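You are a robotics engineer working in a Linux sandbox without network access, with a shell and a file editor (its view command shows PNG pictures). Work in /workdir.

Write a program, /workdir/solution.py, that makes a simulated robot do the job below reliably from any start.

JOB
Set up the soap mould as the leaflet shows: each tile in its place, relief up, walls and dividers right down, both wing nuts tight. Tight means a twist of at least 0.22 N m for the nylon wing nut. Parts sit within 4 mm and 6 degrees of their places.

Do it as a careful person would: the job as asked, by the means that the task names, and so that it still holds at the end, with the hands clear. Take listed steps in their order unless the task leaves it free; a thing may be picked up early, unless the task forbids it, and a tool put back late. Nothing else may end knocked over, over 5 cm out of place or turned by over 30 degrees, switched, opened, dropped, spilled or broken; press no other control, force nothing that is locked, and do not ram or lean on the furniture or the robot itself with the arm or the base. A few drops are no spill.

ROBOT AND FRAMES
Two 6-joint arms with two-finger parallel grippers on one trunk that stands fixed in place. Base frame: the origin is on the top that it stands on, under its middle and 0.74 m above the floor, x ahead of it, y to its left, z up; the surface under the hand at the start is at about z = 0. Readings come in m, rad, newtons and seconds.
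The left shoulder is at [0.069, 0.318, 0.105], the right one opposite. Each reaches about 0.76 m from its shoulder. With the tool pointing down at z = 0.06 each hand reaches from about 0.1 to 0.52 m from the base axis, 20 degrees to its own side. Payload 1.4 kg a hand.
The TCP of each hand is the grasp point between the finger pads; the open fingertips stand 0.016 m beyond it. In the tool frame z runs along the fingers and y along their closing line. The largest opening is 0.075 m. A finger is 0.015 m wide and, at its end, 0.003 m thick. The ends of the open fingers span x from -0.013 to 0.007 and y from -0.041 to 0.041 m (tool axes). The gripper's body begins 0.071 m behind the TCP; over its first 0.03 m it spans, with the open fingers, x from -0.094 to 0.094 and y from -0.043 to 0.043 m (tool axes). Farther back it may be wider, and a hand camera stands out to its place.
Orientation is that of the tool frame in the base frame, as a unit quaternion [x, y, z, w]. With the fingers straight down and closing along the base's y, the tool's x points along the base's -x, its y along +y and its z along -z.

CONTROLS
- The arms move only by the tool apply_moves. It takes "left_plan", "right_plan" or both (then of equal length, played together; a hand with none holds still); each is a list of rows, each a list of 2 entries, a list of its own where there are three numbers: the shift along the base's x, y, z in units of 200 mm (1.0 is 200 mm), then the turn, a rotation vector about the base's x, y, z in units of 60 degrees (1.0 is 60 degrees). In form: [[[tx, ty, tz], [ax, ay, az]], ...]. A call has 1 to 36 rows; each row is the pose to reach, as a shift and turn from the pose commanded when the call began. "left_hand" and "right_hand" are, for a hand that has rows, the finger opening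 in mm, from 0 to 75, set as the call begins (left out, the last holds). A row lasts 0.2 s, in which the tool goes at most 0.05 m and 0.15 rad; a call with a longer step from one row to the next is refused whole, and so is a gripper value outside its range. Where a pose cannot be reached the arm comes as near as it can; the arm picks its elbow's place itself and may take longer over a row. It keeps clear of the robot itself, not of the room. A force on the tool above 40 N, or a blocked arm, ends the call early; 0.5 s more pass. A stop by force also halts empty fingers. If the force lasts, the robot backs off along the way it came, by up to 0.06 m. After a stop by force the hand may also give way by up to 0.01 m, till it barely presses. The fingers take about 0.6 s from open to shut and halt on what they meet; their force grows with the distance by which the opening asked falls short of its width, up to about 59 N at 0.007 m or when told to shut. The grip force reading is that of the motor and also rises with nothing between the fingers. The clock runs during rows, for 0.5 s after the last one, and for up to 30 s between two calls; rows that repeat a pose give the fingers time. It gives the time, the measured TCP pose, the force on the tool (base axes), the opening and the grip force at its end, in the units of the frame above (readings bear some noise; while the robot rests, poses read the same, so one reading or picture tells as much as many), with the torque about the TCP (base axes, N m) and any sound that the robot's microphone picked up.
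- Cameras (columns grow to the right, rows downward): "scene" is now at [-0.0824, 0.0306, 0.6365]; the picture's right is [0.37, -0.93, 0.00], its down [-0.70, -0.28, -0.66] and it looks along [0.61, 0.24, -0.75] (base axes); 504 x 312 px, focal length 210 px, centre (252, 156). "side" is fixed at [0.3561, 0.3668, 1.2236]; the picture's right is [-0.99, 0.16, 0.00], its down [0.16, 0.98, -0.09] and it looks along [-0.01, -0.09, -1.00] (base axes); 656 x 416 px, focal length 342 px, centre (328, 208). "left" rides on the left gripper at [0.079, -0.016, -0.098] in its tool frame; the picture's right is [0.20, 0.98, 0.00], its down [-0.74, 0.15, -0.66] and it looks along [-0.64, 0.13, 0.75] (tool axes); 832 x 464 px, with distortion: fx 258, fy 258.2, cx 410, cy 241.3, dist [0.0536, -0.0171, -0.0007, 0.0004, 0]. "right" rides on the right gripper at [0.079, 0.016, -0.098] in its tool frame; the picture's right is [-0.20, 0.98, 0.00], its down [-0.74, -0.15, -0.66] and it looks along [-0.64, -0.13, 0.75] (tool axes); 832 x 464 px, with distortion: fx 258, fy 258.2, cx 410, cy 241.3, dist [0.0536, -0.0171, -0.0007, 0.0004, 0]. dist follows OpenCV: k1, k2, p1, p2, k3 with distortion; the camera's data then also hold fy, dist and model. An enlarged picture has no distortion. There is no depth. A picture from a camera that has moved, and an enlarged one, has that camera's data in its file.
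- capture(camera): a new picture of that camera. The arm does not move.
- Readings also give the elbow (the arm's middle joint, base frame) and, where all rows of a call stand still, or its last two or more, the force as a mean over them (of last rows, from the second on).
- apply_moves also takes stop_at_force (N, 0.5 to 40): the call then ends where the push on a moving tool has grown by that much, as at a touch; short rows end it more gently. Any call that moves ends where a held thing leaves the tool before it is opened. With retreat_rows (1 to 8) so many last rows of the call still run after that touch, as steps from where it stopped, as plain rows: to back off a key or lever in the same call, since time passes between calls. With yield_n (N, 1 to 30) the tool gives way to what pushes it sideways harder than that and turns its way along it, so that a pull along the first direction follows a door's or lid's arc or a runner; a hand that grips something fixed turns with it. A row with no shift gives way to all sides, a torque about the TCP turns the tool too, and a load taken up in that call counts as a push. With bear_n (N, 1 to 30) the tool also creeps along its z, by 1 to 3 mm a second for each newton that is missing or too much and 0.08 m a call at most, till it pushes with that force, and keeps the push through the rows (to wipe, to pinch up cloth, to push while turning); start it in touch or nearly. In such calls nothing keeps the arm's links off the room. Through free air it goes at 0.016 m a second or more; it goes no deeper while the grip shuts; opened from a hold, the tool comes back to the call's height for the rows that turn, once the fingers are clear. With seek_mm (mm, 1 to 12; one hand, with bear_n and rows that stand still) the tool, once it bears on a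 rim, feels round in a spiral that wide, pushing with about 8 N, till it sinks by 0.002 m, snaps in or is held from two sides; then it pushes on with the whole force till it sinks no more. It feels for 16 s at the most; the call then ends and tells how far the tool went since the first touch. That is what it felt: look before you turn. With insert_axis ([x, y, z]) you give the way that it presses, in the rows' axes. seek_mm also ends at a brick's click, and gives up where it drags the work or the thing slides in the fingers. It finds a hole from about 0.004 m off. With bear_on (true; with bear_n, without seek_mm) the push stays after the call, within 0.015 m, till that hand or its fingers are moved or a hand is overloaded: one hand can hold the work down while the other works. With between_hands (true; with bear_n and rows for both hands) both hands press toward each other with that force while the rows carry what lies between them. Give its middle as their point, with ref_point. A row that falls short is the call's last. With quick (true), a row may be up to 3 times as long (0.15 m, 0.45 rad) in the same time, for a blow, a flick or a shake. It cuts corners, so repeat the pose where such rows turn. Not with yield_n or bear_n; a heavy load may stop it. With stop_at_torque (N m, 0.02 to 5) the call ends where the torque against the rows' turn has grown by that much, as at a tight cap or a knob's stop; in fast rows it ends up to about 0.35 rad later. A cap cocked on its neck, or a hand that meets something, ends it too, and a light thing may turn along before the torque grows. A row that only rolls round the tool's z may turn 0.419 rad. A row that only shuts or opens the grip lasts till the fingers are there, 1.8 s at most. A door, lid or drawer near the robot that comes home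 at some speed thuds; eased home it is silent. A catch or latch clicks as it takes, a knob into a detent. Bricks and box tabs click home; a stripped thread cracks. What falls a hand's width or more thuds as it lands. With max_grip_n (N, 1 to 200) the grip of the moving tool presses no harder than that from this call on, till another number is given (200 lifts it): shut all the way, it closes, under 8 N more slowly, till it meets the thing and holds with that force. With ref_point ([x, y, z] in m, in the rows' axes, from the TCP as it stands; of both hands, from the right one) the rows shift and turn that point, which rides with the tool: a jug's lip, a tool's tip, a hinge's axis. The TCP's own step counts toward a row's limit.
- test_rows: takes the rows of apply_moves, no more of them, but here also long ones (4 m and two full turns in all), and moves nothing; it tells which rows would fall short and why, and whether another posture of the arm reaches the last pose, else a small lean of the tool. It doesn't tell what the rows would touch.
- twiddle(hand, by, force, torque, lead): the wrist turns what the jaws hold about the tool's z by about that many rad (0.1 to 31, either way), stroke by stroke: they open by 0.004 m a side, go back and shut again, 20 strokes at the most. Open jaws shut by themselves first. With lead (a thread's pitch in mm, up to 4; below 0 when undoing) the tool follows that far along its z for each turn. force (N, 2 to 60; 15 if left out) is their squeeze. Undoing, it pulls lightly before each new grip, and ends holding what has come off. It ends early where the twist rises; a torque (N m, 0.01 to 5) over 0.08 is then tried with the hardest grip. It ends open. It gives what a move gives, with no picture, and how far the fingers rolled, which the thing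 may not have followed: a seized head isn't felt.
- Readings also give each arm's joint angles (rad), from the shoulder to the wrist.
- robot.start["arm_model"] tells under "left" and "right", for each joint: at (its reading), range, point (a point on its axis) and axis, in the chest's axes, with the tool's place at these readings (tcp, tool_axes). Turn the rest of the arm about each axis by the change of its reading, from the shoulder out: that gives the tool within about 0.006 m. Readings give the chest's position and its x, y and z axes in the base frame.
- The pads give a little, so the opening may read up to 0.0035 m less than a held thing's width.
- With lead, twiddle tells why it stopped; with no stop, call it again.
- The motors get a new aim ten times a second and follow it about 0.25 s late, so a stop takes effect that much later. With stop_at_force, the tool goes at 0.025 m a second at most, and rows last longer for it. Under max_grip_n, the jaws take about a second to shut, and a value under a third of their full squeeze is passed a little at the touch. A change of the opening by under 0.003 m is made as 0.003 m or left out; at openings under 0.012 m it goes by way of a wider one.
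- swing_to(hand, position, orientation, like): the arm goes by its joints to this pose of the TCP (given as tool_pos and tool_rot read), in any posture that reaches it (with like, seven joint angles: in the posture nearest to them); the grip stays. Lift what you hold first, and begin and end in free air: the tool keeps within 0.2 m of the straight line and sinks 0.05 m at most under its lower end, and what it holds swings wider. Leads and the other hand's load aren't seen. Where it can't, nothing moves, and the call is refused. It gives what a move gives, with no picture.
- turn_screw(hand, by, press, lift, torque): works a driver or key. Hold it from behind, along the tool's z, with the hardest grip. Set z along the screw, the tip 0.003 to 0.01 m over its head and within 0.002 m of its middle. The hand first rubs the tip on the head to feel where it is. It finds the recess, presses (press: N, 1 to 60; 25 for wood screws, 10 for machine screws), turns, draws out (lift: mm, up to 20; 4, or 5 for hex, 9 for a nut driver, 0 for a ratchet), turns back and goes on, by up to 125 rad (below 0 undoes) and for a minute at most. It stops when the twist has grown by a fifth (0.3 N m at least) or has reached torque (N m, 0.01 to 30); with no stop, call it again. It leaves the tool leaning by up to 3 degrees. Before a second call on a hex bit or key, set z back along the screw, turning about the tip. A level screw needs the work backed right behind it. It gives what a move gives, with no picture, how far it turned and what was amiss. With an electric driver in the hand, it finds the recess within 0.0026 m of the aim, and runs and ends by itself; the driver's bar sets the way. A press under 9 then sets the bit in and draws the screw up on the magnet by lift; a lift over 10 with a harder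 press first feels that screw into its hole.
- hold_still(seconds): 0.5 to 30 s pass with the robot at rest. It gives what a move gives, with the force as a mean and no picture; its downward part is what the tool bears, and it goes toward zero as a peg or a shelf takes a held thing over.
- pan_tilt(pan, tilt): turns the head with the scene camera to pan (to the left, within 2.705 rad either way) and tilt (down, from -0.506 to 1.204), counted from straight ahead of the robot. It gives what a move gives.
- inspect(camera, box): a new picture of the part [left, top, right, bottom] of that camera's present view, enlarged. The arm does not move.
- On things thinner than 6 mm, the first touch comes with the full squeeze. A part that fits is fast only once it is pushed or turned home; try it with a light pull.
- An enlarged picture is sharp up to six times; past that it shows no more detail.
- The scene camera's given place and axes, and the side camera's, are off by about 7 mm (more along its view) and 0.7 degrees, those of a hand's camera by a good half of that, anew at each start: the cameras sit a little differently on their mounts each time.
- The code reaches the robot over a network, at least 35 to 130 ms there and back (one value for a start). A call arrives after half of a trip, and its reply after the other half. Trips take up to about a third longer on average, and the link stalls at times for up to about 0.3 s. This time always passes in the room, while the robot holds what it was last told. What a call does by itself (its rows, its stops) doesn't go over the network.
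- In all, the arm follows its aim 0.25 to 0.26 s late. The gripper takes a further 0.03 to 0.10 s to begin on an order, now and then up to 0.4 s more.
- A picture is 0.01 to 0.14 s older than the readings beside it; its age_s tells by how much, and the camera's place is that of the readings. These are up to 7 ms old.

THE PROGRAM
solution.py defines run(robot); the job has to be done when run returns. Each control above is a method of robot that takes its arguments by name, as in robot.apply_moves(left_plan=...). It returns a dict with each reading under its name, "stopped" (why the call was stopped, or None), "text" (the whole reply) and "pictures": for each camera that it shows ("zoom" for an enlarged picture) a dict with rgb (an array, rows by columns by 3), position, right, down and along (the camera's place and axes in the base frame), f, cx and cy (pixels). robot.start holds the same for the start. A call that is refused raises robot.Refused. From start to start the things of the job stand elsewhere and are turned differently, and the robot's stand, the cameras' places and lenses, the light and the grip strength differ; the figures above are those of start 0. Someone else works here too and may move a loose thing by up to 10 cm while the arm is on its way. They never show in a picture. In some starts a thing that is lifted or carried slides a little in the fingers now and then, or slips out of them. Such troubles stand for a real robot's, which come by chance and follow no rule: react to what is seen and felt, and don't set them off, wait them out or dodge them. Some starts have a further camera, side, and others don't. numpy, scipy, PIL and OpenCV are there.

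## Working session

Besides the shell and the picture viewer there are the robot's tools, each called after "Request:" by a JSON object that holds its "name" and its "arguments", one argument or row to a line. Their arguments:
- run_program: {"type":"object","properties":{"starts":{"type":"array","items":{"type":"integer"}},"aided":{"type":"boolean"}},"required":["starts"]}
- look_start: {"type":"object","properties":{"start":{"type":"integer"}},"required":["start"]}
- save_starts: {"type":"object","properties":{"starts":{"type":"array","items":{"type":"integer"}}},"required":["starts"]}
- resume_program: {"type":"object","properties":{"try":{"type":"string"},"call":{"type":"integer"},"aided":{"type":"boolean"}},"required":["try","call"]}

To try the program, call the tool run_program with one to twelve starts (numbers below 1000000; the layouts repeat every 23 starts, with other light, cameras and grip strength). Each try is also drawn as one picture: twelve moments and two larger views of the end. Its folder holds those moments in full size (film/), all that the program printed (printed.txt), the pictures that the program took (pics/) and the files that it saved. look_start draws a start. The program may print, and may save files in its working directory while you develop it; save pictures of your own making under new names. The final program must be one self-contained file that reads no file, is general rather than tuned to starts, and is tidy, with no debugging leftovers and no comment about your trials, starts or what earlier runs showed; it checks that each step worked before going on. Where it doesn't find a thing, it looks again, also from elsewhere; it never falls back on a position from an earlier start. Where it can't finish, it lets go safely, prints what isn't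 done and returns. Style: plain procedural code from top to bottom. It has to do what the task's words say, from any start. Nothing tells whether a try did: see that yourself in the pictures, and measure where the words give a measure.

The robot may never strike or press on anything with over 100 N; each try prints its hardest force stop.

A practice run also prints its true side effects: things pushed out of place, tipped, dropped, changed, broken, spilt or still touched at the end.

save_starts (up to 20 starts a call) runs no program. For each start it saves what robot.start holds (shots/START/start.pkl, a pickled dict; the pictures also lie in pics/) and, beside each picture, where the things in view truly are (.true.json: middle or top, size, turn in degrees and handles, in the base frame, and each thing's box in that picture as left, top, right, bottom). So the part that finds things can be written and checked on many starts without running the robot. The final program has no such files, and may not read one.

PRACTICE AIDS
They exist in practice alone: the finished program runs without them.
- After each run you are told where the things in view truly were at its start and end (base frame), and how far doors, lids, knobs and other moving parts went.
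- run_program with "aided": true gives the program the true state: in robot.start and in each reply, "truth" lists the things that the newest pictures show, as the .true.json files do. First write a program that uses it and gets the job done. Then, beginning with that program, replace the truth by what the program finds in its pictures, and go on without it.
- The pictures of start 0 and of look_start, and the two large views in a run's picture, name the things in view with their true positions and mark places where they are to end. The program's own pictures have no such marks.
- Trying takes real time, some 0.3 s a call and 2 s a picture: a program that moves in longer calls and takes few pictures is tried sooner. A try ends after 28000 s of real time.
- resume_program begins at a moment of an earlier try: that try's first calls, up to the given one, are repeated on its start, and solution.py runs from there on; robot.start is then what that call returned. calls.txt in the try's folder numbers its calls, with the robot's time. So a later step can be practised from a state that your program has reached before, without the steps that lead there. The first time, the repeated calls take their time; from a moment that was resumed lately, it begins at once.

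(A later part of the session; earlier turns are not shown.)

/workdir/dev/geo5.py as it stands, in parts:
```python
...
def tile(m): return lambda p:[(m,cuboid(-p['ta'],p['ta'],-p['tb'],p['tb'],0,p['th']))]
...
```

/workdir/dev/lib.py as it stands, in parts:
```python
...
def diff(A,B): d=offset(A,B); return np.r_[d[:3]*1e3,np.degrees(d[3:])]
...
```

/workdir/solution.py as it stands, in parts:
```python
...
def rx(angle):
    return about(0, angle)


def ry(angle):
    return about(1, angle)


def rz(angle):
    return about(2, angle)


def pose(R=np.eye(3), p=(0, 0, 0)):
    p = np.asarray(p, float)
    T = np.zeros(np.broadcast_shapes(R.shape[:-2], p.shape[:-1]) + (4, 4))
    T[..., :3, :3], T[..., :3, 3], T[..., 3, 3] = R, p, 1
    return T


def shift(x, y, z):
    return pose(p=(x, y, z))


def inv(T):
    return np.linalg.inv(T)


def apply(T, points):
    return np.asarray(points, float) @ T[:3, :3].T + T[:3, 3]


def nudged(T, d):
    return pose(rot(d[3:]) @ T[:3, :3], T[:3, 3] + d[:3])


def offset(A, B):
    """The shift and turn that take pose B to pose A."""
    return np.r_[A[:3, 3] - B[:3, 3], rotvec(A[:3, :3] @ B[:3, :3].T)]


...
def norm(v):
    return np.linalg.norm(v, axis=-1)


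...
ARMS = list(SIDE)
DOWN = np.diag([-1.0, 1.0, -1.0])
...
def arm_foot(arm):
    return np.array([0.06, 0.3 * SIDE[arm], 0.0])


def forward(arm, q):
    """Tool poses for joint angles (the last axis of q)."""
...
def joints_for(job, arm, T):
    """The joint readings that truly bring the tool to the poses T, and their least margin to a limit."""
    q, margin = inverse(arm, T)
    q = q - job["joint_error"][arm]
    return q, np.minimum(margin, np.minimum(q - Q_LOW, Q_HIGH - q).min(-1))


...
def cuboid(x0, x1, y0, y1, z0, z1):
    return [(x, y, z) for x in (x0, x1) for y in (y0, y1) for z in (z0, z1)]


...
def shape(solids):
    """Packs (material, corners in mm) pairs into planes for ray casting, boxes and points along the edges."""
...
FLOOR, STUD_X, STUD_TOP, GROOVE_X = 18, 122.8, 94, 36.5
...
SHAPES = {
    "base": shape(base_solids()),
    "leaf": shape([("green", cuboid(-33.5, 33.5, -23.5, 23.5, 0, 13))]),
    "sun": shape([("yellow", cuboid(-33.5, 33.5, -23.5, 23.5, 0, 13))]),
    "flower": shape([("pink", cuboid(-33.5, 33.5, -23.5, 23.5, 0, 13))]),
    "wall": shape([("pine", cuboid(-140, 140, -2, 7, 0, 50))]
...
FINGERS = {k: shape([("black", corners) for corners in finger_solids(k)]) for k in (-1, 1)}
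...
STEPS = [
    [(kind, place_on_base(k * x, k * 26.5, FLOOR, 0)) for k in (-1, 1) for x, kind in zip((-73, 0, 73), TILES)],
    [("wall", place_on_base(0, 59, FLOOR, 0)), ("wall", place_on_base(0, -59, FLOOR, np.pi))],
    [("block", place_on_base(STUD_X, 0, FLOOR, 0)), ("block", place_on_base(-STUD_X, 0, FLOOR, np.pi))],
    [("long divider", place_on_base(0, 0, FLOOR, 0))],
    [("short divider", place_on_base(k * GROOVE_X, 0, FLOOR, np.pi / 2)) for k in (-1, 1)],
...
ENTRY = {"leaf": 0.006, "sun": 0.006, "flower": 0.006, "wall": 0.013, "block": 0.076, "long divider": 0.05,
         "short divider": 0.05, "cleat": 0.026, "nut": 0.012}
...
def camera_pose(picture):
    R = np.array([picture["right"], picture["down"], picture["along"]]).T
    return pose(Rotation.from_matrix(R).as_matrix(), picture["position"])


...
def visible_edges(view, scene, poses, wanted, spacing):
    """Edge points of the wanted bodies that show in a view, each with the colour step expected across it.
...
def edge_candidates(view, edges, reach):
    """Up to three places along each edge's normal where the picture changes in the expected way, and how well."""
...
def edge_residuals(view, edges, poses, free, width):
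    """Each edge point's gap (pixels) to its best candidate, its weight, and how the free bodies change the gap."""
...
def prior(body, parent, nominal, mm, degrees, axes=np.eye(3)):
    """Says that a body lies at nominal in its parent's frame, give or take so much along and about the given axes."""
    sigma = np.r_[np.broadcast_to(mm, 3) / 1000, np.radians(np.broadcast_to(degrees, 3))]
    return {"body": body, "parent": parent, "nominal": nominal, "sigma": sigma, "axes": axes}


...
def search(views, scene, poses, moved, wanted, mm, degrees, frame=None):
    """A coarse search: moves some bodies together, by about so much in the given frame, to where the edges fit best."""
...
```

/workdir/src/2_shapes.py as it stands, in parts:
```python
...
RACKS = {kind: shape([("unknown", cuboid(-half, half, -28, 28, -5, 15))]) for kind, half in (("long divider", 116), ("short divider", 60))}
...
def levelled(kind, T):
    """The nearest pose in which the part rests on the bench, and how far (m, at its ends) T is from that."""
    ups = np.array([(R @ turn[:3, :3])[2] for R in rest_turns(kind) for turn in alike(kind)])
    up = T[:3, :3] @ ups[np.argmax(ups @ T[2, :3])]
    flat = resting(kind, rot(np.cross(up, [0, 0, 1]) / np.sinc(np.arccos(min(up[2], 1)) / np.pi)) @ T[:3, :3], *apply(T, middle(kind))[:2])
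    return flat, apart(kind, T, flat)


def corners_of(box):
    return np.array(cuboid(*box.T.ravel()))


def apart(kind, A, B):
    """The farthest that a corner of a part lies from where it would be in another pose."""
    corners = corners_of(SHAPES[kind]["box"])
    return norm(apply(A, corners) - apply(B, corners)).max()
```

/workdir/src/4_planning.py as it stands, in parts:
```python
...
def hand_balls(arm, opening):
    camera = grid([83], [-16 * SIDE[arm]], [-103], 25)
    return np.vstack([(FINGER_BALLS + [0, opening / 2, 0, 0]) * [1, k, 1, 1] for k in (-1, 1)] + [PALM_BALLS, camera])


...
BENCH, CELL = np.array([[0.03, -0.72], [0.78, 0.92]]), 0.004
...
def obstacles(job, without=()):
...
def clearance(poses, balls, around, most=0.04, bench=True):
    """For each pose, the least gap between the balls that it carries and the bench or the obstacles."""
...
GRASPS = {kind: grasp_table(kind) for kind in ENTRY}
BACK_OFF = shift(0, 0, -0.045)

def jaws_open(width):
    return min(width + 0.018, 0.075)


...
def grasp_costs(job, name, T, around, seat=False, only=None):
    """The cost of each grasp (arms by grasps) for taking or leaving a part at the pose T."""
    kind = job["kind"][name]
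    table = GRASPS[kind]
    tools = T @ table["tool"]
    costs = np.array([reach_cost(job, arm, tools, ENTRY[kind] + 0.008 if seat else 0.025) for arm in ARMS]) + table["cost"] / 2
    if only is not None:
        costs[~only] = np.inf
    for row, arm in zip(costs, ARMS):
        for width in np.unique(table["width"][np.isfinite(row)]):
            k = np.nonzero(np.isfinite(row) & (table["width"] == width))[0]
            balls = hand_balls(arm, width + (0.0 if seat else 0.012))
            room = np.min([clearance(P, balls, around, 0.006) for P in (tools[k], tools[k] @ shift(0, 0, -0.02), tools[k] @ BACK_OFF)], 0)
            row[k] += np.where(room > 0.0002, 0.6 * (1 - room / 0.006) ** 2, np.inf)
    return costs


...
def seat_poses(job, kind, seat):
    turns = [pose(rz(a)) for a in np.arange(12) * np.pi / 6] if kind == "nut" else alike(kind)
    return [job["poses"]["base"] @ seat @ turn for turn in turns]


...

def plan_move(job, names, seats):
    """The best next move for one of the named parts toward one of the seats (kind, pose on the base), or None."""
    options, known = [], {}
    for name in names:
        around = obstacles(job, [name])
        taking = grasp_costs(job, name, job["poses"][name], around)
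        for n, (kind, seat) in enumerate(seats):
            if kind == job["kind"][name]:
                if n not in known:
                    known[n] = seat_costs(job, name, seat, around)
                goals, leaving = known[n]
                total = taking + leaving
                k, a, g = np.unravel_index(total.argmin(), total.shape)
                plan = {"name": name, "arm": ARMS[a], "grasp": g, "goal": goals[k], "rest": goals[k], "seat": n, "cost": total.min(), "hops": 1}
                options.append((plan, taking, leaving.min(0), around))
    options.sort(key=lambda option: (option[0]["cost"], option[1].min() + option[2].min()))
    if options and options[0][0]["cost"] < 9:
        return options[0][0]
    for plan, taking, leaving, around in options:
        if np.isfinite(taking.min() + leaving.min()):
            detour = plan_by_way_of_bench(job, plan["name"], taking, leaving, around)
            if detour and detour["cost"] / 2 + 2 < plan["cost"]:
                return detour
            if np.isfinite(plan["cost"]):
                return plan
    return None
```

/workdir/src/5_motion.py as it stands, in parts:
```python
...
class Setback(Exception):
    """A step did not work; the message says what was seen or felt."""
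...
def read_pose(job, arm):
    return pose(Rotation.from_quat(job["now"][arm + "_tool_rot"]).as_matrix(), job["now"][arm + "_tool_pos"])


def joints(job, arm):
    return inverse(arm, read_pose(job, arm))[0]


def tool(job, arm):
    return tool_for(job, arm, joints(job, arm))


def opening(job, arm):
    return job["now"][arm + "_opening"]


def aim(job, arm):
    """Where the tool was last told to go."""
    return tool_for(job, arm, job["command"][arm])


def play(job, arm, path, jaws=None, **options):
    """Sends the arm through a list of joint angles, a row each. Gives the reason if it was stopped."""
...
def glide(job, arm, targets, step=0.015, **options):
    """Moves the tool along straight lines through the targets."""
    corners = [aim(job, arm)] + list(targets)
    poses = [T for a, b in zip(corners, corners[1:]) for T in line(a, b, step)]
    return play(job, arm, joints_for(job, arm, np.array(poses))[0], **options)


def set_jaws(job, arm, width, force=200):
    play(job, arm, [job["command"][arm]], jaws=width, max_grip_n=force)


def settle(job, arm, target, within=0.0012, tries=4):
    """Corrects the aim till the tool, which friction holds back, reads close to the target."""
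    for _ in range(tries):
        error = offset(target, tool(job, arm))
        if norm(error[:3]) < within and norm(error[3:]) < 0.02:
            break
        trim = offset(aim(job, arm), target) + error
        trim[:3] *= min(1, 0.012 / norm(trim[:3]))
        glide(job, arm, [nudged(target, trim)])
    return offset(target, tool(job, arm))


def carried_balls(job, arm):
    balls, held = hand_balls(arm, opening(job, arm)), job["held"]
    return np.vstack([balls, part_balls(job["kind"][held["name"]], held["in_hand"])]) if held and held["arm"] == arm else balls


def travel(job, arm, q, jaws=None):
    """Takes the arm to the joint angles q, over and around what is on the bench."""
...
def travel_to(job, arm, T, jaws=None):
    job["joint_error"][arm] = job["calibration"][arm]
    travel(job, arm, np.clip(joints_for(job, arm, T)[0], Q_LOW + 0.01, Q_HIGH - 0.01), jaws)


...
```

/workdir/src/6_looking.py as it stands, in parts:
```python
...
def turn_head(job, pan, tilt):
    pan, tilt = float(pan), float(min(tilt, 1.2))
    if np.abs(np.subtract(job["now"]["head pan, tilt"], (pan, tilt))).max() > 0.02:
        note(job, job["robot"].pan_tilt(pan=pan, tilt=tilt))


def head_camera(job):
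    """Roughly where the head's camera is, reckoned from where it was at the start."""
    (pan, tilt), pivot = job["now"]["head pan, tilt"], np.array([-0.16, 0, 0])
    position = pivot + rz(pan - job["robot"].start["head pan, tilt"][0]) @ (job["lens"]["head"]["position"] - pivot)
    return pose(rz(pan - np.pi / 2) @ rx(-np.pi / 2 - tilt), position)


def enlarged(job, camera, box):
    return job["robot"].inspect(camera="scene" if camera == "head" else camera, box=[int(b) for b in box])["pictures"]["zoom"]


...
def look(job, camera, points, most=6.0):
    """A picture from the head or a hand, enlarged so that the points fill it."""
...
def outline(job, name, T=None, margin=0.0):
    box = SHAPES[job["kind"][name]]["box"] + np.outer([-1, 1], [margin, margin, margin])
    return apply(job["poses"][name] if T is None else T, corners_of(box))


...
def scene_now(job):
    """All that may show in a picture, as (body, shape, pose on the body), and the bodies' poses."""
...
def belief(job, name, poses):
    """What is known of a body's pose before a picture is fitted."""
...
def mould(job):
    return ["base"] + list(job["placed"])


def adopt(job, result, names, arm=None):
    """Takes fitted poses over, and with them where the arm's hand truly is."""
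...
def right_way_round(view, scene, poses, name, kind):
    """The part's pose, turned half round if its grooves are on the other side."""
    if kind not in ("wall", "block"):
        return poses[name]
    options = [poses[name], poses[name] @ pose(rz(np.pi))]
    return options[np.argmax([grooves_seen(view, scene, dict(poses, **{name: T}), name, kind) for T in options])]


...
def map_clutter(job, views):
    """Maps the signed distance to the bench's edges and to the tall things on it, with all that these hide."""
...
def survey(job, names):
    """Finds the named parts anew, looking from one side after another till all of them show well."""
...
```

```bash
cd /workdir && python - <<'E'
s=open('src/4_planning.py').read()
s=s.replace('''            balls = hand_balls(arm, width + (0.0 if seat else 0.012))
            room = np.min([clearance(P, balls, around, 0.006) for P in (tools[k], tools[k] @ shift(0, 0, -0.02), tools[k] @ BACK_OFF)], 0)
            row[k] += np.where(room > 0.0002, 0.6 * (1 - room / 0.006) ** 2, np.inf)
''','''            room, over_bench = room_for_hand(arm, tools[k], width, around), clearance(tools[k], hand_balls(arm, width), {}, 0.004)
            cramped = (1 if seat else 3) * (1 - room / 0.012) ** 2 + 0.4 * (1 - over_bench / 0.004) ** 2
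            row[k] += np.where(np.minimum(room, over_bench) > 0.0002, cramped, np.inf)
''')
s=s.replace('''def jaws_open(width):
    return min(width + 0.018, 0.075)
''','''def room_for_hand(arm, tools, width, around):
    """The least gap that the hand, open by width, keeps on its way in to each tool pose."""
    return np.min([clearance(tools @ shift(0, 0, -back), hand_balls(arm, width), around, 0.012, False) for back in (0, 0.02, 0.045)], 0)


def jaws_for(arm, T, width, around):
    """How wide to open around a part: about halfway to its neighbours."""
    return min(width + np.clip(room_for_hand(arm, T[None], width, around)[0] * 1.5, 0.003, 0.018), 0.075)
''')
open('src/4_planning.py','w').write(s)
s=open('src/5_motion.py').read()
a=s.index('def settle('); b=s.index('def carried_balls')
s=s[:a]+'''def lag(job, arm):
    """How far the aim lies beyond the tool, which weight and friction hold back."""
    limit = np.repeat([0.016, 0.08], 3)
    return np.clip(offset(aim(job, arm), tool(job, arm)), -limit, limit)


def reach(job, arm, target, **options):
    return glide(job, arm, [nudged(target, lag(job, arm))], **options)


def move_by(job, arm, x=0.0, y=0.0, z=0.0, **options):
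    return glide(job, arm, [shift(x, y, z) @ aim(job, arm)], **options)


def line_up(job, arm, target, points, within, way=(0, 0, -1)):
    """Comes at the target along way, again and again, till the points that ride with the tool land within so much."""
    trim, way = lag(job, arm), np.array(way, float)
    for n in range(9):
        near = nudged(target, trim)
        stopped = glide(job, arm, [pose(p=-0.009 * way) @ near, near], step=0.006)
        if stopped:
            raise Setback(f"the {arm} hand was stopped while lining up: {stopped}")
        error = offset(target, tool(job, arm))
        misses = error[:3] + np.cross(error[3:], points - target[:3, 3])
        if norm(np.cross(misses, way)).max() < within * (1 + 0.12 * n) and abs(error[:3] @ way) < 0.003:
            break
        trim = trim + error * (0.8 if n < 2 else 0.5)


'''+s[b:]
open('src/5_motion.py','w').write(s)
E
cat > src/7_calibration.py <<'E'

# ---------------------------------------------------------------- calibrating the arms and cameras on the mould's base

FINGERTIP = np.array([0.0, 0.0, 0.016])


def fingertips_seen(job, arm):
    """Where the point between the fingertips lies for the hand's camera, or None if the fingers show badly."""
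    views = []
    for width in (0.02, 0.075):
        set_jaws(job, arm, width)
        view = look(job, arm, apply(tool(job, arm), np.array(cuboid(-30, 15, -55, 55, -20, 25)) / 1000))
        view["only here"] = [("hand", FINGERS[k], shift(0, k * opening(job, arm) / 2, 0)) for k in (-1, 1)]
        views.append(dict(view, body="camera", mount=np.eye(4)))
    nominal = job["nominal mount"][arm]
    poses = search(views, [], {"hand": np.eye(4), "camera": nominal}, ["camera"], {"hand"}, 3.5, 0.1)
    result = fit(views, [], poses, [prior("camera", None, nominal, 4, 0.2)], {"hand"}, (5, 3, 2), 2.0)
    return apply(inv(result["poses"]["camera"]), FINGERTIP) if result["share"]["hand"] > 0.7 else None


def poses_over_base(job, arm, count):
    """Joint angles, as unlike as may be, at which the hand looks at the base from a safe height."""
    rng, centre = np.random.default_rng(0), apply(job["poses"]["base"], (0, 0, 0.02))
    bearing = np.arctan2(*(centre - arm_foot(arm))[1::-1])
    R = rz(bearing) @ ry(-rng.uniform(-0.2, 0.9, 600)) @ rx(rng.uniform(-0.45, 0.45, 600)) @ rz(rng.uniform(-1.1, 1.1, 600)) @ DOWN
    tools = pose(R, centre - R[:, :, 2] * rng.uniform(0.14, 0.21, (600, 1)))
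    q, margin = joints_for(job, arm, tools)
    q = q[(margin > 0.1) & (tools[:, 2, 3] > 0.14) & (clearance(tools, hand_balls(arm, 0.075), obstacles(job)) > 0.03)]
    chosen = list(q[np.argsort(norm(q - q.mean(0)))[:1]]) if len(q) else []
    while 0 < len(chosen) < count:
        chosen.append(q[norm((q[:, None] - chosen) * [3, 2, 2, 1, 1, 0.6]).min(1).argmax()])
    return chosen


def base_seen(job, camera, mm, degrees):
    """What a camera reads as its own pose, and the base's pose in that camera; None if the base shows badly."""
    view = look(job, camera, outline(job, "base", margin=mm / 1000))
    scene, poses = scene_now(job)
    for spread in (1, 2, 0.5, 3):
        start = search([view], scene, poses, [camera], {"base"}, spread * mm, spread * degrees, frame=job["poses"]["base"])
        result = fit([view], scene, start, [prior(camera, None, start[camera], 30, 5)], {"base"}, (8, 5, 3, 2), 4.0)
        if result["share"]["base"] > 0.65:
            seen = inv(result["poses"][camera] @ view["mount"]) @ job["poses"]["base"]
            return camera, view["reported"] if camera == "head" else joints(job, camera), seen
    return None


def solve_calibration(job, sightings, fingertips):
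    """Finds the joints' errors, the cameras' mounts and the base's pose that explain the sightings. Gives their misfits."""
    base, cameras = job["poses"]["base"], ARMS + ["head"]
    sigma = np.r_[np.full(12, 0.03), np.tile(np.repeat([0.004, 0.005], 3), 2), np.repeat([0.006, 0.01], 3), 0.05, 0.05, 0.2]

    def unpack(x):
        x = x * sigma
        mounts = {camera: nudged(job["nominal mount"][camera], d) for camera, d in zip(cameras, x[12:30].reshape(3, 6))}
        return dict(zip(ARMS, x[:12].reshape(2, 6))), mounts, nudged(base, np.r_[x[30:32], 0, 0, 0, x[32]])

    def residuals(x):
        errors, mounts, T = unpack(x)
        misfits = [offset((reading if camera == "head" else forward(camera, reading + errors[camera])) @ mounts[camera] @ seen, T)
                   / [0.0007, 0.0007, 0.001, 0.004, 0.004, 0.003] for camera, reading, seen in sightings]
        return np.concatenate(misfits + [(apply(mounts[arm], tip) - FINGERTIP) / 0.0003 for arm, tip in fingertips.items()] + [x])

    result = least_squares(residuals, np.zeros(len(sigma)), loss="soft_l1", f_scale=2.5, max_nfev=25)
    job["calibration"], job["mount"], job["poses"]["base"] = unpack(result.x)
    job["joint_error"] = dict(job["calibration"])
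    return norm(result.fun[:6 * len(sightings)].reshape(-1, 6))


def calibrate(job):
    sightings, fingertips = [], {}
    x, y, z = job["poses"]["base"][:3, 3]
    for turn in (-0.45, 0.45, 0):
        turn_head(job, np.arctan2(y, x + 0.16) + turn, 0.95)
        sightings += filter(None, [base_seen(job, "head", 3, 0.4)])
    for arm in ARMS:
        for n, q in enumerate([None] + poses_over_base(job, arm, 8)):
            count = sum(sighting[0] == arm for sighting in sightings)
            if count < 5 and n:
                travel(job, arm, q)
                sightings += filter(None, [base_seen(job, arm, *((4, 0.8) if count else (12, 2.0)))])
            if arm not in fingertips and (tip := fingertips_seen(job, arm)) is not None:
                fingertips[arm] = tip
            misfits = solve_calibration(job, sightings, fingertips)
        if count < 3:
            raise Setback(f"the {arm} hand's camera does not find the base")
    if np.sort(misfits)[-2] > 8:
        raise Setback("the sightings of the base do not agree")
E
cat > src/8_handling.py <<'E'

# ---------------------------------------------------------------- taking and placing

def yaw_spread(kind, mm):
    return np.degrees(mm / 1000 / norm(SHAPES[kind]["box"][1, :2]))


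def sight(job, arm, name):
    """Fits a loose part, and where the hand truly is, to a picture from that hand."""
    kind = job["kind"][name]
    view = look(job, arm, outline(job, name, margin=0.012))
    scene, before = scene_now(job)
    for mm in (3, 8):
        poses = search([view], scene, before, [name], {name}, (mm, mm, 1), (0.3, 0.3, yaw_spread(kind, mm * 0.7)))
        poses[name] = right_way_round(view, scene, poses, name, kind)
        flat = dict(poses, **{name: pose(poses[name][:3, :3], np.r_[poses[name][:2, 3], before[name][2, 3]])})
        result = fit([view], scene, poses, [belief(job, arm, poses), belief(job, name, flat)], {name})
        if result["share"][name] > 0.55:
            adopt(job, result, [name], arm)
            return
    raise Setback(f"the {kind} is not where it was seen")


def pick(job, plan):
    """Takes the part and lifts it. Gives False if it lies so differently that a new plan is needed."""
    name, arm = plan["name"], plan["arm"]
    kind, planned = job["kind"][name], job["poses"][name]
    grasp, width = GRASPS[kind]["tool"][plan["grasp"]], GRASPS[kind]["width"][plan["grasp"]]
    travel_to(job, arm, planned @ grasp @ BACK_OFF, jaws_for(arm, planned @ grasp, width, obstacles(job, [name])))
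    sight(job, arm, name)
    if apart(kind, planned, job["poses"][name]) > 0.008:
        return False
    target = job["poses"][name] @ grasp
    near = target @ shift(0, 0, -0.02)
    line_up(job, arm, near, near[None, :3, 3], 0.0012, target[:3, 2])
    reach(job, arm, target, step=0.006, stop_at_force=18)
    for _ in range(2):
        if abs(offset(target, tool(job, arm))[2]) > 0.0015:
            reach(job, arm, target, step=0.006, stop_at_force=18)
    if norm(offset(target, tool(job, arm))[:3]) > 0.005:
        raise Setback(f"the fingers do not get around the {kind}")
    set_jaws(job, arm, 0)
    if not -0.005 < opening(job, arm) - width < 0.002 or opening(job, arm) < 0.0003:
        raise Setback(f"the fingers shut to {opening(job, arm) * 1000:.1f} mm on the {kind}")
    seen = inv(tool(job, arm)) @ job["poses"][name]
    slip = offset(seen @ grasp, np.eye(4)) * [1, 0, 1, 0, 1, 0]
    job["held"] = {"name": name, "arm": arm, "in_hand": nudged(np.eye(4), slip) @ inv(grasp), "width": width}
    stopped = move_by(job, arm, z=0.03, step=0.01)
    if stopped:
        raise Setback(f"lifting the {kind} was stopped: {stopped}")
    return True


def locate(job, arm, name, goal):
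    """Fits the hand, the mould and a part that is held or has just been put down to pictures from the hand and the head."""
    held = job["held"] is not None
    scene, before = scene_now(job)
    points = np.vstack([outline(job, name, goal, 0.012), outline(job, name, before[name])])
    views = [look(job, arm, points), look(job, "head", np.vstack([outline(job, "base"), points]))]
    scene, before = scene_now(job)
    bodies = [other for other in mould(job) if other != name] + [name]
    priors = [belief(job, body, before) for body in [arm, "head"] + bodies]
    for spread in (0, 1, 3):
        poses = before
        if spread:
            poses = search(views[:1], scene, poses, [arm] + [name] * held, set(bodies[:-1]), 1.5 * spread, 0.2 * spread, frame=goal)
            poses = search(views, scene, poses, [name], {name}, np.multiply(spread, (2, 0.3, 2) if held else 1.5),
                           np.multiply(spread, (0.5, 2.5, 0.5) if held else 1.5), frame=poses[arm] if held else None)
        result = fit(views, scene, poses, priors, set(bodies))
        share, count = result["share"], result["count"]
        of_mould = sum(share[body] * count[body] for body in bodies[:-1]) / sum(count[body] for body in bodies[:-1])
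        if min(share[name], of_mould) > (0.55 if spread else 0.7):
            adopt(job, result, bodies, arm)
            return
    raise Setback(f"the {job['kind'][name]} or the mould is not where it should be")


def placed_of(job, kind):
    return [job["poses"][name] for name in job["placed"] if job["kind"][name] == kind]


def aimed(job, goal, kind):
    """The pose on the base for a part that goes to goal, allowing for how the grooves and slots that take it truly stand."""
    if "divider" not in kind:
        return goal
    to_goal = inv(goal)
    if kind == "long divider":
        ends = np.array([apply(to_goal @ T, (-0.0125, 0, 0.04)) for T in placed_of(job, "block")])
        along = np.clip(np.mean([(to_goal @ T)[0, 3] for T in placed_of(job, "wall")]) - ends[:, 0].mean(), -0.0005, 0.0005) + ends[:, 0].mean()
    else:
        def nearest(T, y):
            return min(apply(to_goal @ T, [(k * GROOVE_X / 1000, y, 0.04) for k in (-1, 1)]), key=lambda p: abs(p[1]))
        slot = nearest(placed_of(job, "long divider")[0], 0)
        ends, along = np.array([nearest(T, -0.0045) for T in placed_of(job, "wall")] + [slot]), slot[0]
    slope, across = np.polyfit(ends[:, 0], ends[:, 1], 1)
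    return goal @ pose(rz(slope), (along, across, 0))


def wiggle(job, arm, size, reach_out):
    """Rubs the held part round in widening and narrowing circles, turning it to and fro."""
    centre, turn = aim(job, arm), np.arange(1, 17) * np.pi / 4
    size = size * np.sin(np.linspace(0.25, np.pi, 16)) ** 0.5
    rows = [nudged(centre, s * np.array([np.cos(a), np.sin(a), 0, 0, 0, 0.8 * np.sin(1.5 * a) / reach_out])) for s, a in zip(np.nan_to_num(size), turn)]
    return play(job, arm, joints_for(job, arm, np.array(rows))[0])


def work_down(job, arm, kind, target):
    """Lowers the held part into its seat, wiggling where it catches. Gives whether it got there."""
    press, above = 0.006, lambda: tool(job, arm)[2, 3] - target[2, 3]
    slack = lag(job, arm)[2]
    for level in [level for level in CATCHES.get(kind, ()) if level < above()] + [0]:
        for size in (0, 0.002, 0.0035):
            if size:
                wiggle(job, arm, size, max(norm(SHAPES[kind]["box"][1, :2]), 0.06))
            depth = aim(job, arm)[2, 3] - (target[2, 3] + level + slack - press)
            if depth > 0.0005 and move_by(job, arm, z=-depth, step=0.006, stop_at_force=20):
                return False
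            if above() < level + 0.0018:
                break
        else:
            return False
    return True


# Heights over the seat at which to check that a part has got past an edge.
CATCHES = {"wall": (0.004,), "block": (0.072, 0.046, 0.009), "long divider": (0.046,), "short divider": (0.046, 0.021), "cleat": (0.022, 0.008)}


def let_go(job):
    """Eases off, opens the fingers and draws them back along their length."""
    held = job["held"]
    name, arm = held["name"], held["arm"]
    T = tool(job, arm)
    job["poses"][name], job["held"] = T @ held["in_hand"], None
    set_jaws(job, arm, jaws_for(arm, T, held["width"], obstacles(job, [name])))
    glide(job, arm, [aim(job, arm) @ BACK_OFF], step=0.008)


def seat_error(job, name, seat):
    """How far a part's corners lie beside, and above, where they should be."""
    kind = job["kind"][name]
    corners = corners_of(SHAPES[kind]["box"])
    gaps = [apply(job["poses"][name], corners) - apply(goal, corners) for goal in seat_poses(job, kind, seat)]
    gap = min(gaps, key=lambda g: norm(g).max())
    return norm(gap[:, :2]).max(), gap[:, 2].max()


def put_in(job, plan, seat):
    name, arm = plan["name"], plan["arm"]
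    kind = job["kind"][name]
    on_base, over = inv(job["poses"]["base"]) @ plan["goal"], shift(0, 0, ENTRY[kind] + 0.006)
    travel_to(job, arm, shift(0, 0, 0.012) @ over @ plan["goal"] @ inv(job["held"]["in_hand"]))
    for _ in range(5):
        locate(job, arm, name, job["poses"]["base"] @ on_base)
        goal = aimed(job, job["poses"]["base"] @ on_base, kind)
        target = goal @ inv(job["held"]["in_hand"])
        feet = apply(over @ goal, corners_of(SHAPES[kind]["box"] * [1, 1, 0]) * (kind not in ("block", "cleat")))
        line_up(job, arm, over @ target, feet, 0.0005 if "divider" in kind else 0.0008)
        trim = lag(job, arm)
        if work_down(job, arm, kind, target):
            break
        glide(job, arm, [nudged(shift(0, 0, 0.012) @ over @ target, trim)], step=0.008)
    else:
        raise Setback(f"the {kind} does not go in")
    if kind == "wall":
        out = seat[:3, 1] @ job["poses"]["base"][:3, :3].T * 0.004
        glide(job, arm, [nudged(pose(p=out + [0, 0, -0.001]) @ target, trim)], step=0.002)
    glide(job, arm, [nudged(tool(job, arm), trim * [1, 1, 0, 1, 1, 1] + [0, 0, trim[2] + 0.001, 0, 0, 0])])
    let_go(job)
    job["placed"][name] = seat
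    locate(job, arm, name, job["poses"][name])
    beside, above = seat_error(job, name, seat)
    if beside > 0.003 or above > 0.0015:
        del job["placed"][name]
        raise Setback(f"the {kind} sits {beside * 1000:.1f} mm beside and {above * 1000:.1f} mm above its place")


def put_down(job, plan):
    """Stands the held part on the bench, to take it again in another way."""
    name, arm = plan["name"], plan["arm"]
    target = plan["goal"] @ inv(job["held"]["in_hand"])
    travel_to(job, arm, shift(0, 0, 0.025) @ target)
    line_up(job, arm, shift(0, 0, 0.012) @ target, target[None, :3, 3], 0.002)
    move_by(job, arm, z=target[2, 3] - tool(job, arm)[2, 3] - 0.004, step=0.005)
    let_go(job)
    job["poses"][name] = levelled(job["kind"][name], job["poses"][name])[0]
E
cat > src/9_job.py <<'E'

# ---------------------------------------------------------------- the job

def begin(robot):
    start = robot.start
    job = {"robot": robot, "now": dict(start), "poses": {}, "kind": {"base": "base"}, "placed": {}, "held": None, "racks": [],
           "adrift": set(ARMS), "out": set(ARMS), "surveyed": False, "calibration": {arm: np.zeros(6) for arm in ARMS},
           "lens": dict(start["pictures"], head=start["pictures"]["scene"]), "head": camera_pose(start["pictures"]["scene"])}
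    job["joint_error"] = dict(job["calibration"])
    job["command"] = {arm: joints(job, arm) for arm in ARMS}
    job["nominal mount"] = dict({arm: inv(read_pose(job, arm)) @ camera_pose(job["lens"][arm]) for arm in ARMS}, head=np.eye(4))
    job["mount"] = dict(job["nominal mount"])
    job["clutter"] = np.ones(np.ceil(np.diff(BENCH, axis=0)[0] / CELL).astype(int), np.float32)
    for kind, _ in sum(STEPS, []):
        job["kind"][f"{kind} {sum(other == kind for other in job['kind'].values()) + 1}"] = kind
    return job


def prepare(job):
    """Finds the base, calibrates on it, then finds the other parts and what stands around them."""
    views = survey(job, ["base"])
    if "base" not in job["poses"]:
        raise Setback("the mould's base is not to be seen")
    map_clutter(job, views)
    calibrate(job)
    views = survey(job, [name for name in job["kind"] if name != "base"])
    job["racks"] = [(RACKS[job["kind"][name]], T) for name, T in job["poses"].items() if job["kind"][name] in RACKS]
    map_clutter(job, views)
    job["surveyed"] = True


def open_seats(job, step):
    return [(kind, seat) for kind, seat in step if not any(seat is taken for taken in job["placed"].values())]


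def next_move(job, seats):
    """Brings one part to one of the seats, or a stage nearer to it."""
    kinds = {kind for kind, _ in seats}
    plan = plan_move(job, [name for name in job["poses"] if job["kind"][name] in kinds and name not in job["placed"]], seats)
    if plan is None:
        raise Setback("no way is found to take the next part")
    if pick(job, plan):
        if plan["seat"] is None:
            put_down(job, plan)
        else:
            put_in(job, plan, seats[plan["seat"]][1])


def recover(job):
    pass


def run(robot):
    job = begin(robot)
    prepare(job)
    work(job)


def work(job):
    for step in STEPS[:6]:
        for _ in range(12):
            seats = open_seats(job, step)
            if not seats:
                break
            next_move(job, seats)
E
cat > dev/trace.py <<'E'

# ================= dev only
import pickle, time, json, os, traceback
np.set_printoptions(precision=1, suppress=True, linewidth=220)
LOG = open('trace.txt', 'w', buffering=1)
CALLS = [0]
class Proxy:
    def __init__(s, r): s.r = r; s.start = r.start; s.Refused = r.Refused
    def __getattr__(s, n):
        f = getattr(s.r, n)
        def g(*a, **k):
            CALLS[0] += 1
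            out = f(*a, **k)
            if out.get('stopped'): log('   STOPPED', n, out['stopped'])
            if 'sound' in out.get('text', '').lower() or 'heard' in out.get('text', '').lower(): log('   SOUND', [l for l in out['text'].split('\n') if 'sound' in l.lower() or 'heard' in l.lower()])
            return out
        return g
def log(*a): print(f'[{CALLS[0]}]', *a, file=LOG)
def mmdeg(d): return np.r_[d[:3] * 1e3, np.degrees(d[3:])]
def draw(view, scene, poses, wanted, spacing=3.0):
    im = np.clip(view['rgb'], 0, 255).astype(np.uint8).copy()
    e = visible_edges(view, scene, poses, set(wanted), spacing)
    if len(e['uv']):
        e['at'], e['quality'] = edge_candidates(view, e, 3)
        gap, w, _ = edge_residuals(view, e, poses, [], 2.5)
        for p, g, ww in zip(e['uv'], gap, w):
            im[int(round(p[1])), int(round(p[0]))] = (0, 255, 255) if ww > 0.1 and abs(g) < 1.3 else (255, 0, 0)
    return im
DEPTH = [0]; LASTFIT = {}
_fit = fit
def fit(views, scene, poses, priors, wanted, *a, **k):
    r = _fit(views, scene, poses, priors, wanted, *a, **k)
    LASTFIT.update(views=views, scene=scene, r=r, wanted=wanted, priors=priors, n=LASTFIT.get('n', 0) + 1)
    return r
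def show_fit(tag):
    if 'r' not in LASTFIT: return
    f = LASTFIT; r = f['r']
    ims = [draw(v, f['scene'], r['poses'], f['wanted']) for v in f['views']]
    h = max(i.shape[0] for i in ims)
    cv2.imwrite(f'fit_{CALLS[0]:04d}_{tag}.jpg', np.hstack([np.pad(i, ((0, h - i.shape[0]), (0, 0), (0, 0))) for i in ims])[..., ::-1], [1, 92])
    out = []
    for p in f['priors']:
        P = r['poses'][p['parent']] if p['parent'] else np.eye(4)
        d = mmdeg(offset(inv(P) @ r['poses'][p['body']], p['nominal']))
        if p is f['priors'][-1] or not p['parent'] or np.abs(d).max() > 0.7:
            out.append(f"{p['body']} {r['share'].get(p['body'], 0):.2f}/{r['count'].get(p['body'], 0)} {d}")
    log('   fit', tag, f"x{f['n']}", ' | '.join(out)); LASTFIT.clear()
def traced(name, after=None, show=False):
    f = globals()[name]
    def g(*a, **k):
        t = time.time()
        if show: LASTFIT.clear()
        try:
            out = f(*a, **k)
        except Setback as e:
            if show: show_fit(name)
            log(name, 'SETBACK', e); raise
        if show: show_fit(name)
        if after: log(name, after(out, *a, **k))
        return out
    globals()[name] = g
def forces(job, arm): return f"F{np.array(job['now'][arm + '_force'])} lag{mmdeg(offset(aim(job, arm), tool(job, arm)))}"
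traced('fingertips_seen', lambda o, *a: None if o is None else o * 1e3, True)
traced('base_seen', None, True)
traced('solve_calibration', lambda o, job, *a: f"{o} L{np.degrees(job['calibration']['left'])} R{np.degrees(job['calibration']['right'])} head{mmdeg(offset(job['mount']['head'], np.eye(4)))} base{job['poses']['base'][:2, 3] * 1e3}")
traced('spot', lambda o, job, v, name, *a, **k: f"{name} {o[0]:.2f} {None if o[1] is None else o[1][:3, 3] * 1e3}")
traced('sight', None, True)
traced('locate', None, True)
traced('plan_move', lambda p, *a: p and f"{p['name']} {p['arm']} g{p['grasp']} seat {p['seat']} cost {p['cost']:.1f} hops {p['hops']}")
traced('line_up', lambda o, job, arm, target, *a, **k: f"{mmdeg(offset(tool(job, arm), target))} {forces(job, arm)}")
traced('wiggle', lambda o, job, arm, size, *a: f"{size} z {tool(job, arm)[2, 3] * 1e3:.1f} {forces(job, arm)}")
traced('work_down', lambda o, job, arm, kind, target: f"{o} {mmdeg(offset(tool(job, arm), target))} {forces(job, arm)}")
traced('set_jaws', lambda o, job, arm, w, *a: f"{arm} {w * 1e3:.1f} -> {opening(job, arm) * 1e3:.1f} {job['now'][arm + '_finger_force']} at {tool(job, arm)[:3, 3] * 1e3} {forces(job, arm)}")
traced('seat_error', lambda o, job, name, *a: f"{name} {np.array(o) * 1e3}")
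def save_state(job):
    st = {k: v for k, v in job.items() if k != 'robot'}
    st['now'] = {k: v for k, v in st['now'].items() if k != 'pictures'}
    seats = [s for step in STEPS for _, s in step]
    st['placed'] = {n: [i for i, s in enumerate(seats) if s is t][0] for n, t in job['placed'].items()}
    st['racks'] = [([k for k in RACKS if RACKS[k] is s][0], T) for s, T in job['racks']]
    st['lens'] = {k: dict(v, rgb=np.zeros(v['rgb'].shape[:2] + (0,))) for k, v in job['lens'].items()}
    pickle.dump(st, open(f'state_{CALLS[0]:04d}.pkl', 'wb'))
def load_state(path, robot):
    job = pickle.load(open(path, 'rb')); job['robot'] = robot
    seats = [s for step in STEPS for _, s in step]
    job['placed'] = {n: seats[i] for n, i in job['placed'].items()}
    job['racks'] = [(RACKS[k], T) for k, T in job['racks']]
    return job
_next_move = next_move
def next_move(job, seats):
    save_state(job); log('==== next_move', f"t={job['now']['time']:.0f} real={time.time() - T0:.0f}")
    return _next_move(job, seats)
_run = run
T0 = time.time()
def run(robot):
    robot = Proxy(robot)
    try:
        if RESUME:
            CALLS[0] = int(RESUME[-8:-4]); job = load_state(RESUME, robot)
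            EXPERIMENT(job) if 'EXPERIMENT' in globals() else work(job)
        else:
            _run(robot)
    except Exception:
        log(traceback.format_exc()); print(traceback.format_exc()[-600:])
    log('end', f"real={time.time() - T0:.0f}")
E
cat > dev/build.sh <<'E'
#!/bin/bash
# build.sh [final | STATE.pkl [extra.py]]
cd /workdir
if [ "$1" = final ]; then cat src/[0-9]*.py > solution.py
else (cat src/[0-9]*.py; echo "RESUME = '${1:+/workdir/$1}'"; cat dev/trace.py $2) > solution.py; fi
python -c "import ast;ast.parse(open('/workdir/solution.py').read())" && wc -l solution.py
E
chmod +x dev/build.sh
python - <<'E'
s=open('/workdir/src/6_looking.py').read()
s=s.replace('''pivot + rz(pan - job["robot"].start["head pan, tilt"][0]) @''','''pivot + rz(pan - job["first pan"]) @''')
open('/workdir/src/6_looking.py','w').write(s)
s=open('/workdir/src/9_job.py').read()
s=s.replace('''    job["joint_error"] = dict(job["calibration"])
''','''    job["joint_error"], job["first pan"] = dict(job["calibration"]), start["head pan, tilt"][0]
''')
open('/workdir/src/9_job.py','w').write(s)
E
dev/build.sh
```

```text
1731 solution.py
```

Request:
{"name": "run_program", "arguments": {
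  "starts": [25]
}}

```text
start 25: the program ran to its end; ended at 103 s after 62 calls; force stops 0; side effects: none; picture: runs/011_start25/film.png
truly, at the start (base frame, m): mould base middle [0.234, -0.049, 0.047], turned 159.0 degrees; flower tile middle [0.346, -0.232, 0.007], turned 176.0 degrees; sun tile middle [0.51, -0.32, 0.007], turned 21.0 degrees; leaf tile middle [0.326, -0.542, 0.007], turned -146.0 degrees; leaf tile middle [0.476, -0.223, 0.007], turned -1.0 degrees; sun tile middle [0.244, -0.232, 0.007], turned 173.0 degrees; flower tile middle [0.41, -0.413, 0.007], turned -35.0 degrees; long divider middle [0.356, 0.271, 0.03], turned 0.0 degrees; side wall middle [0.376, 0.128, 0.025], turned -4.0 degrees; end block middle [0.18, -0.379, 0.025], turned -21.0 degrees; short divider middle [0.286, 0.319, 0.03], turned 0.0 degrees; clamp cleat middle [0.171, 0.406, 0.012], turned -59.0 degrees; side wall middle [0.365, 0.202, 0.025], turned -11.0 degrees; end block middle [0.53, -0.533, 0.025], turned 20.0 degrees; short divider middle [0.426, 0.319, 0.03], turned 0.0 degrees; clamp cleat middle [0.374, 0.416, 0.012], turned -82.0 degrees
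truly, at the end (base frame, m): mould base middle [0.234, -0.049, 0.047], turned 159.0 degrees; flower tile middle [0.346, -0.232, 0.007], turned 176.0 degrees; sun tile middle [0.51, -0.32, 0.007], turned 21.0 degrees; leaf tile middle [0.326, -0.542, 0.007], turned -146.0 degrees; leaf tile middle [0.476, -0.223, 0.007], turned -1.0 degrees; sun tile middle [0.244, -0.232, 0.007], turned 173.0 degrees; flower tile middle [0.448, -0.446, 0.007], turned -35.0 degrees; long divider middle [0.356, 0.271, 0.03], turned 0.0 degrees; side wall middle [0.376, 0.128, 0.025], turned -4.0 degrees; end block middle [0.18, -0.379, 0.025], turned -21.0 degrees; short divider middle [0.286, 0.319, 0.03], turned 0.0 degrees; clamp cleat middle [0.171, 0.406, 0.012], turned -59.0 degrees; side wall middle [0.365, 0.202, 0.025], turned -11.0 degrees; end block middle [0.53, -0.533, 0.025], turned 20.0 degrees; short divider middle [0.426, 0.319, 0.03], turned 0.0 degrees; clamp cleat middle [0.374, 0.416, 0.012], turned -82.0 degrees
  work(job)
    ~~~~^^^^^
  File "solution.py", line 1625, in work
    next_move(job, seats)
    ~~~~~~~~~^^^^^^^^^^^^
  File "solution.py", line 1718, in next_move
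    return _next_move(job, seats)
  File "solution.py", line 1602, in next_move
    if pick(job, plan):
       ~~~~^^^^^^^^^^^
  File "solution.py", line 1404, in pick
    sight(job, arm, name)
    ~~~~~^^^^^^^^^^^^^^^^
  File "solution.py", line 1680, in g
    out = f(*a, **k)
  File "solution.py", line 1395, in sight
    raise Setback(f"the {kind} is not where it was seen")
<run_path>.Setback: the flower is not where it was seen
```

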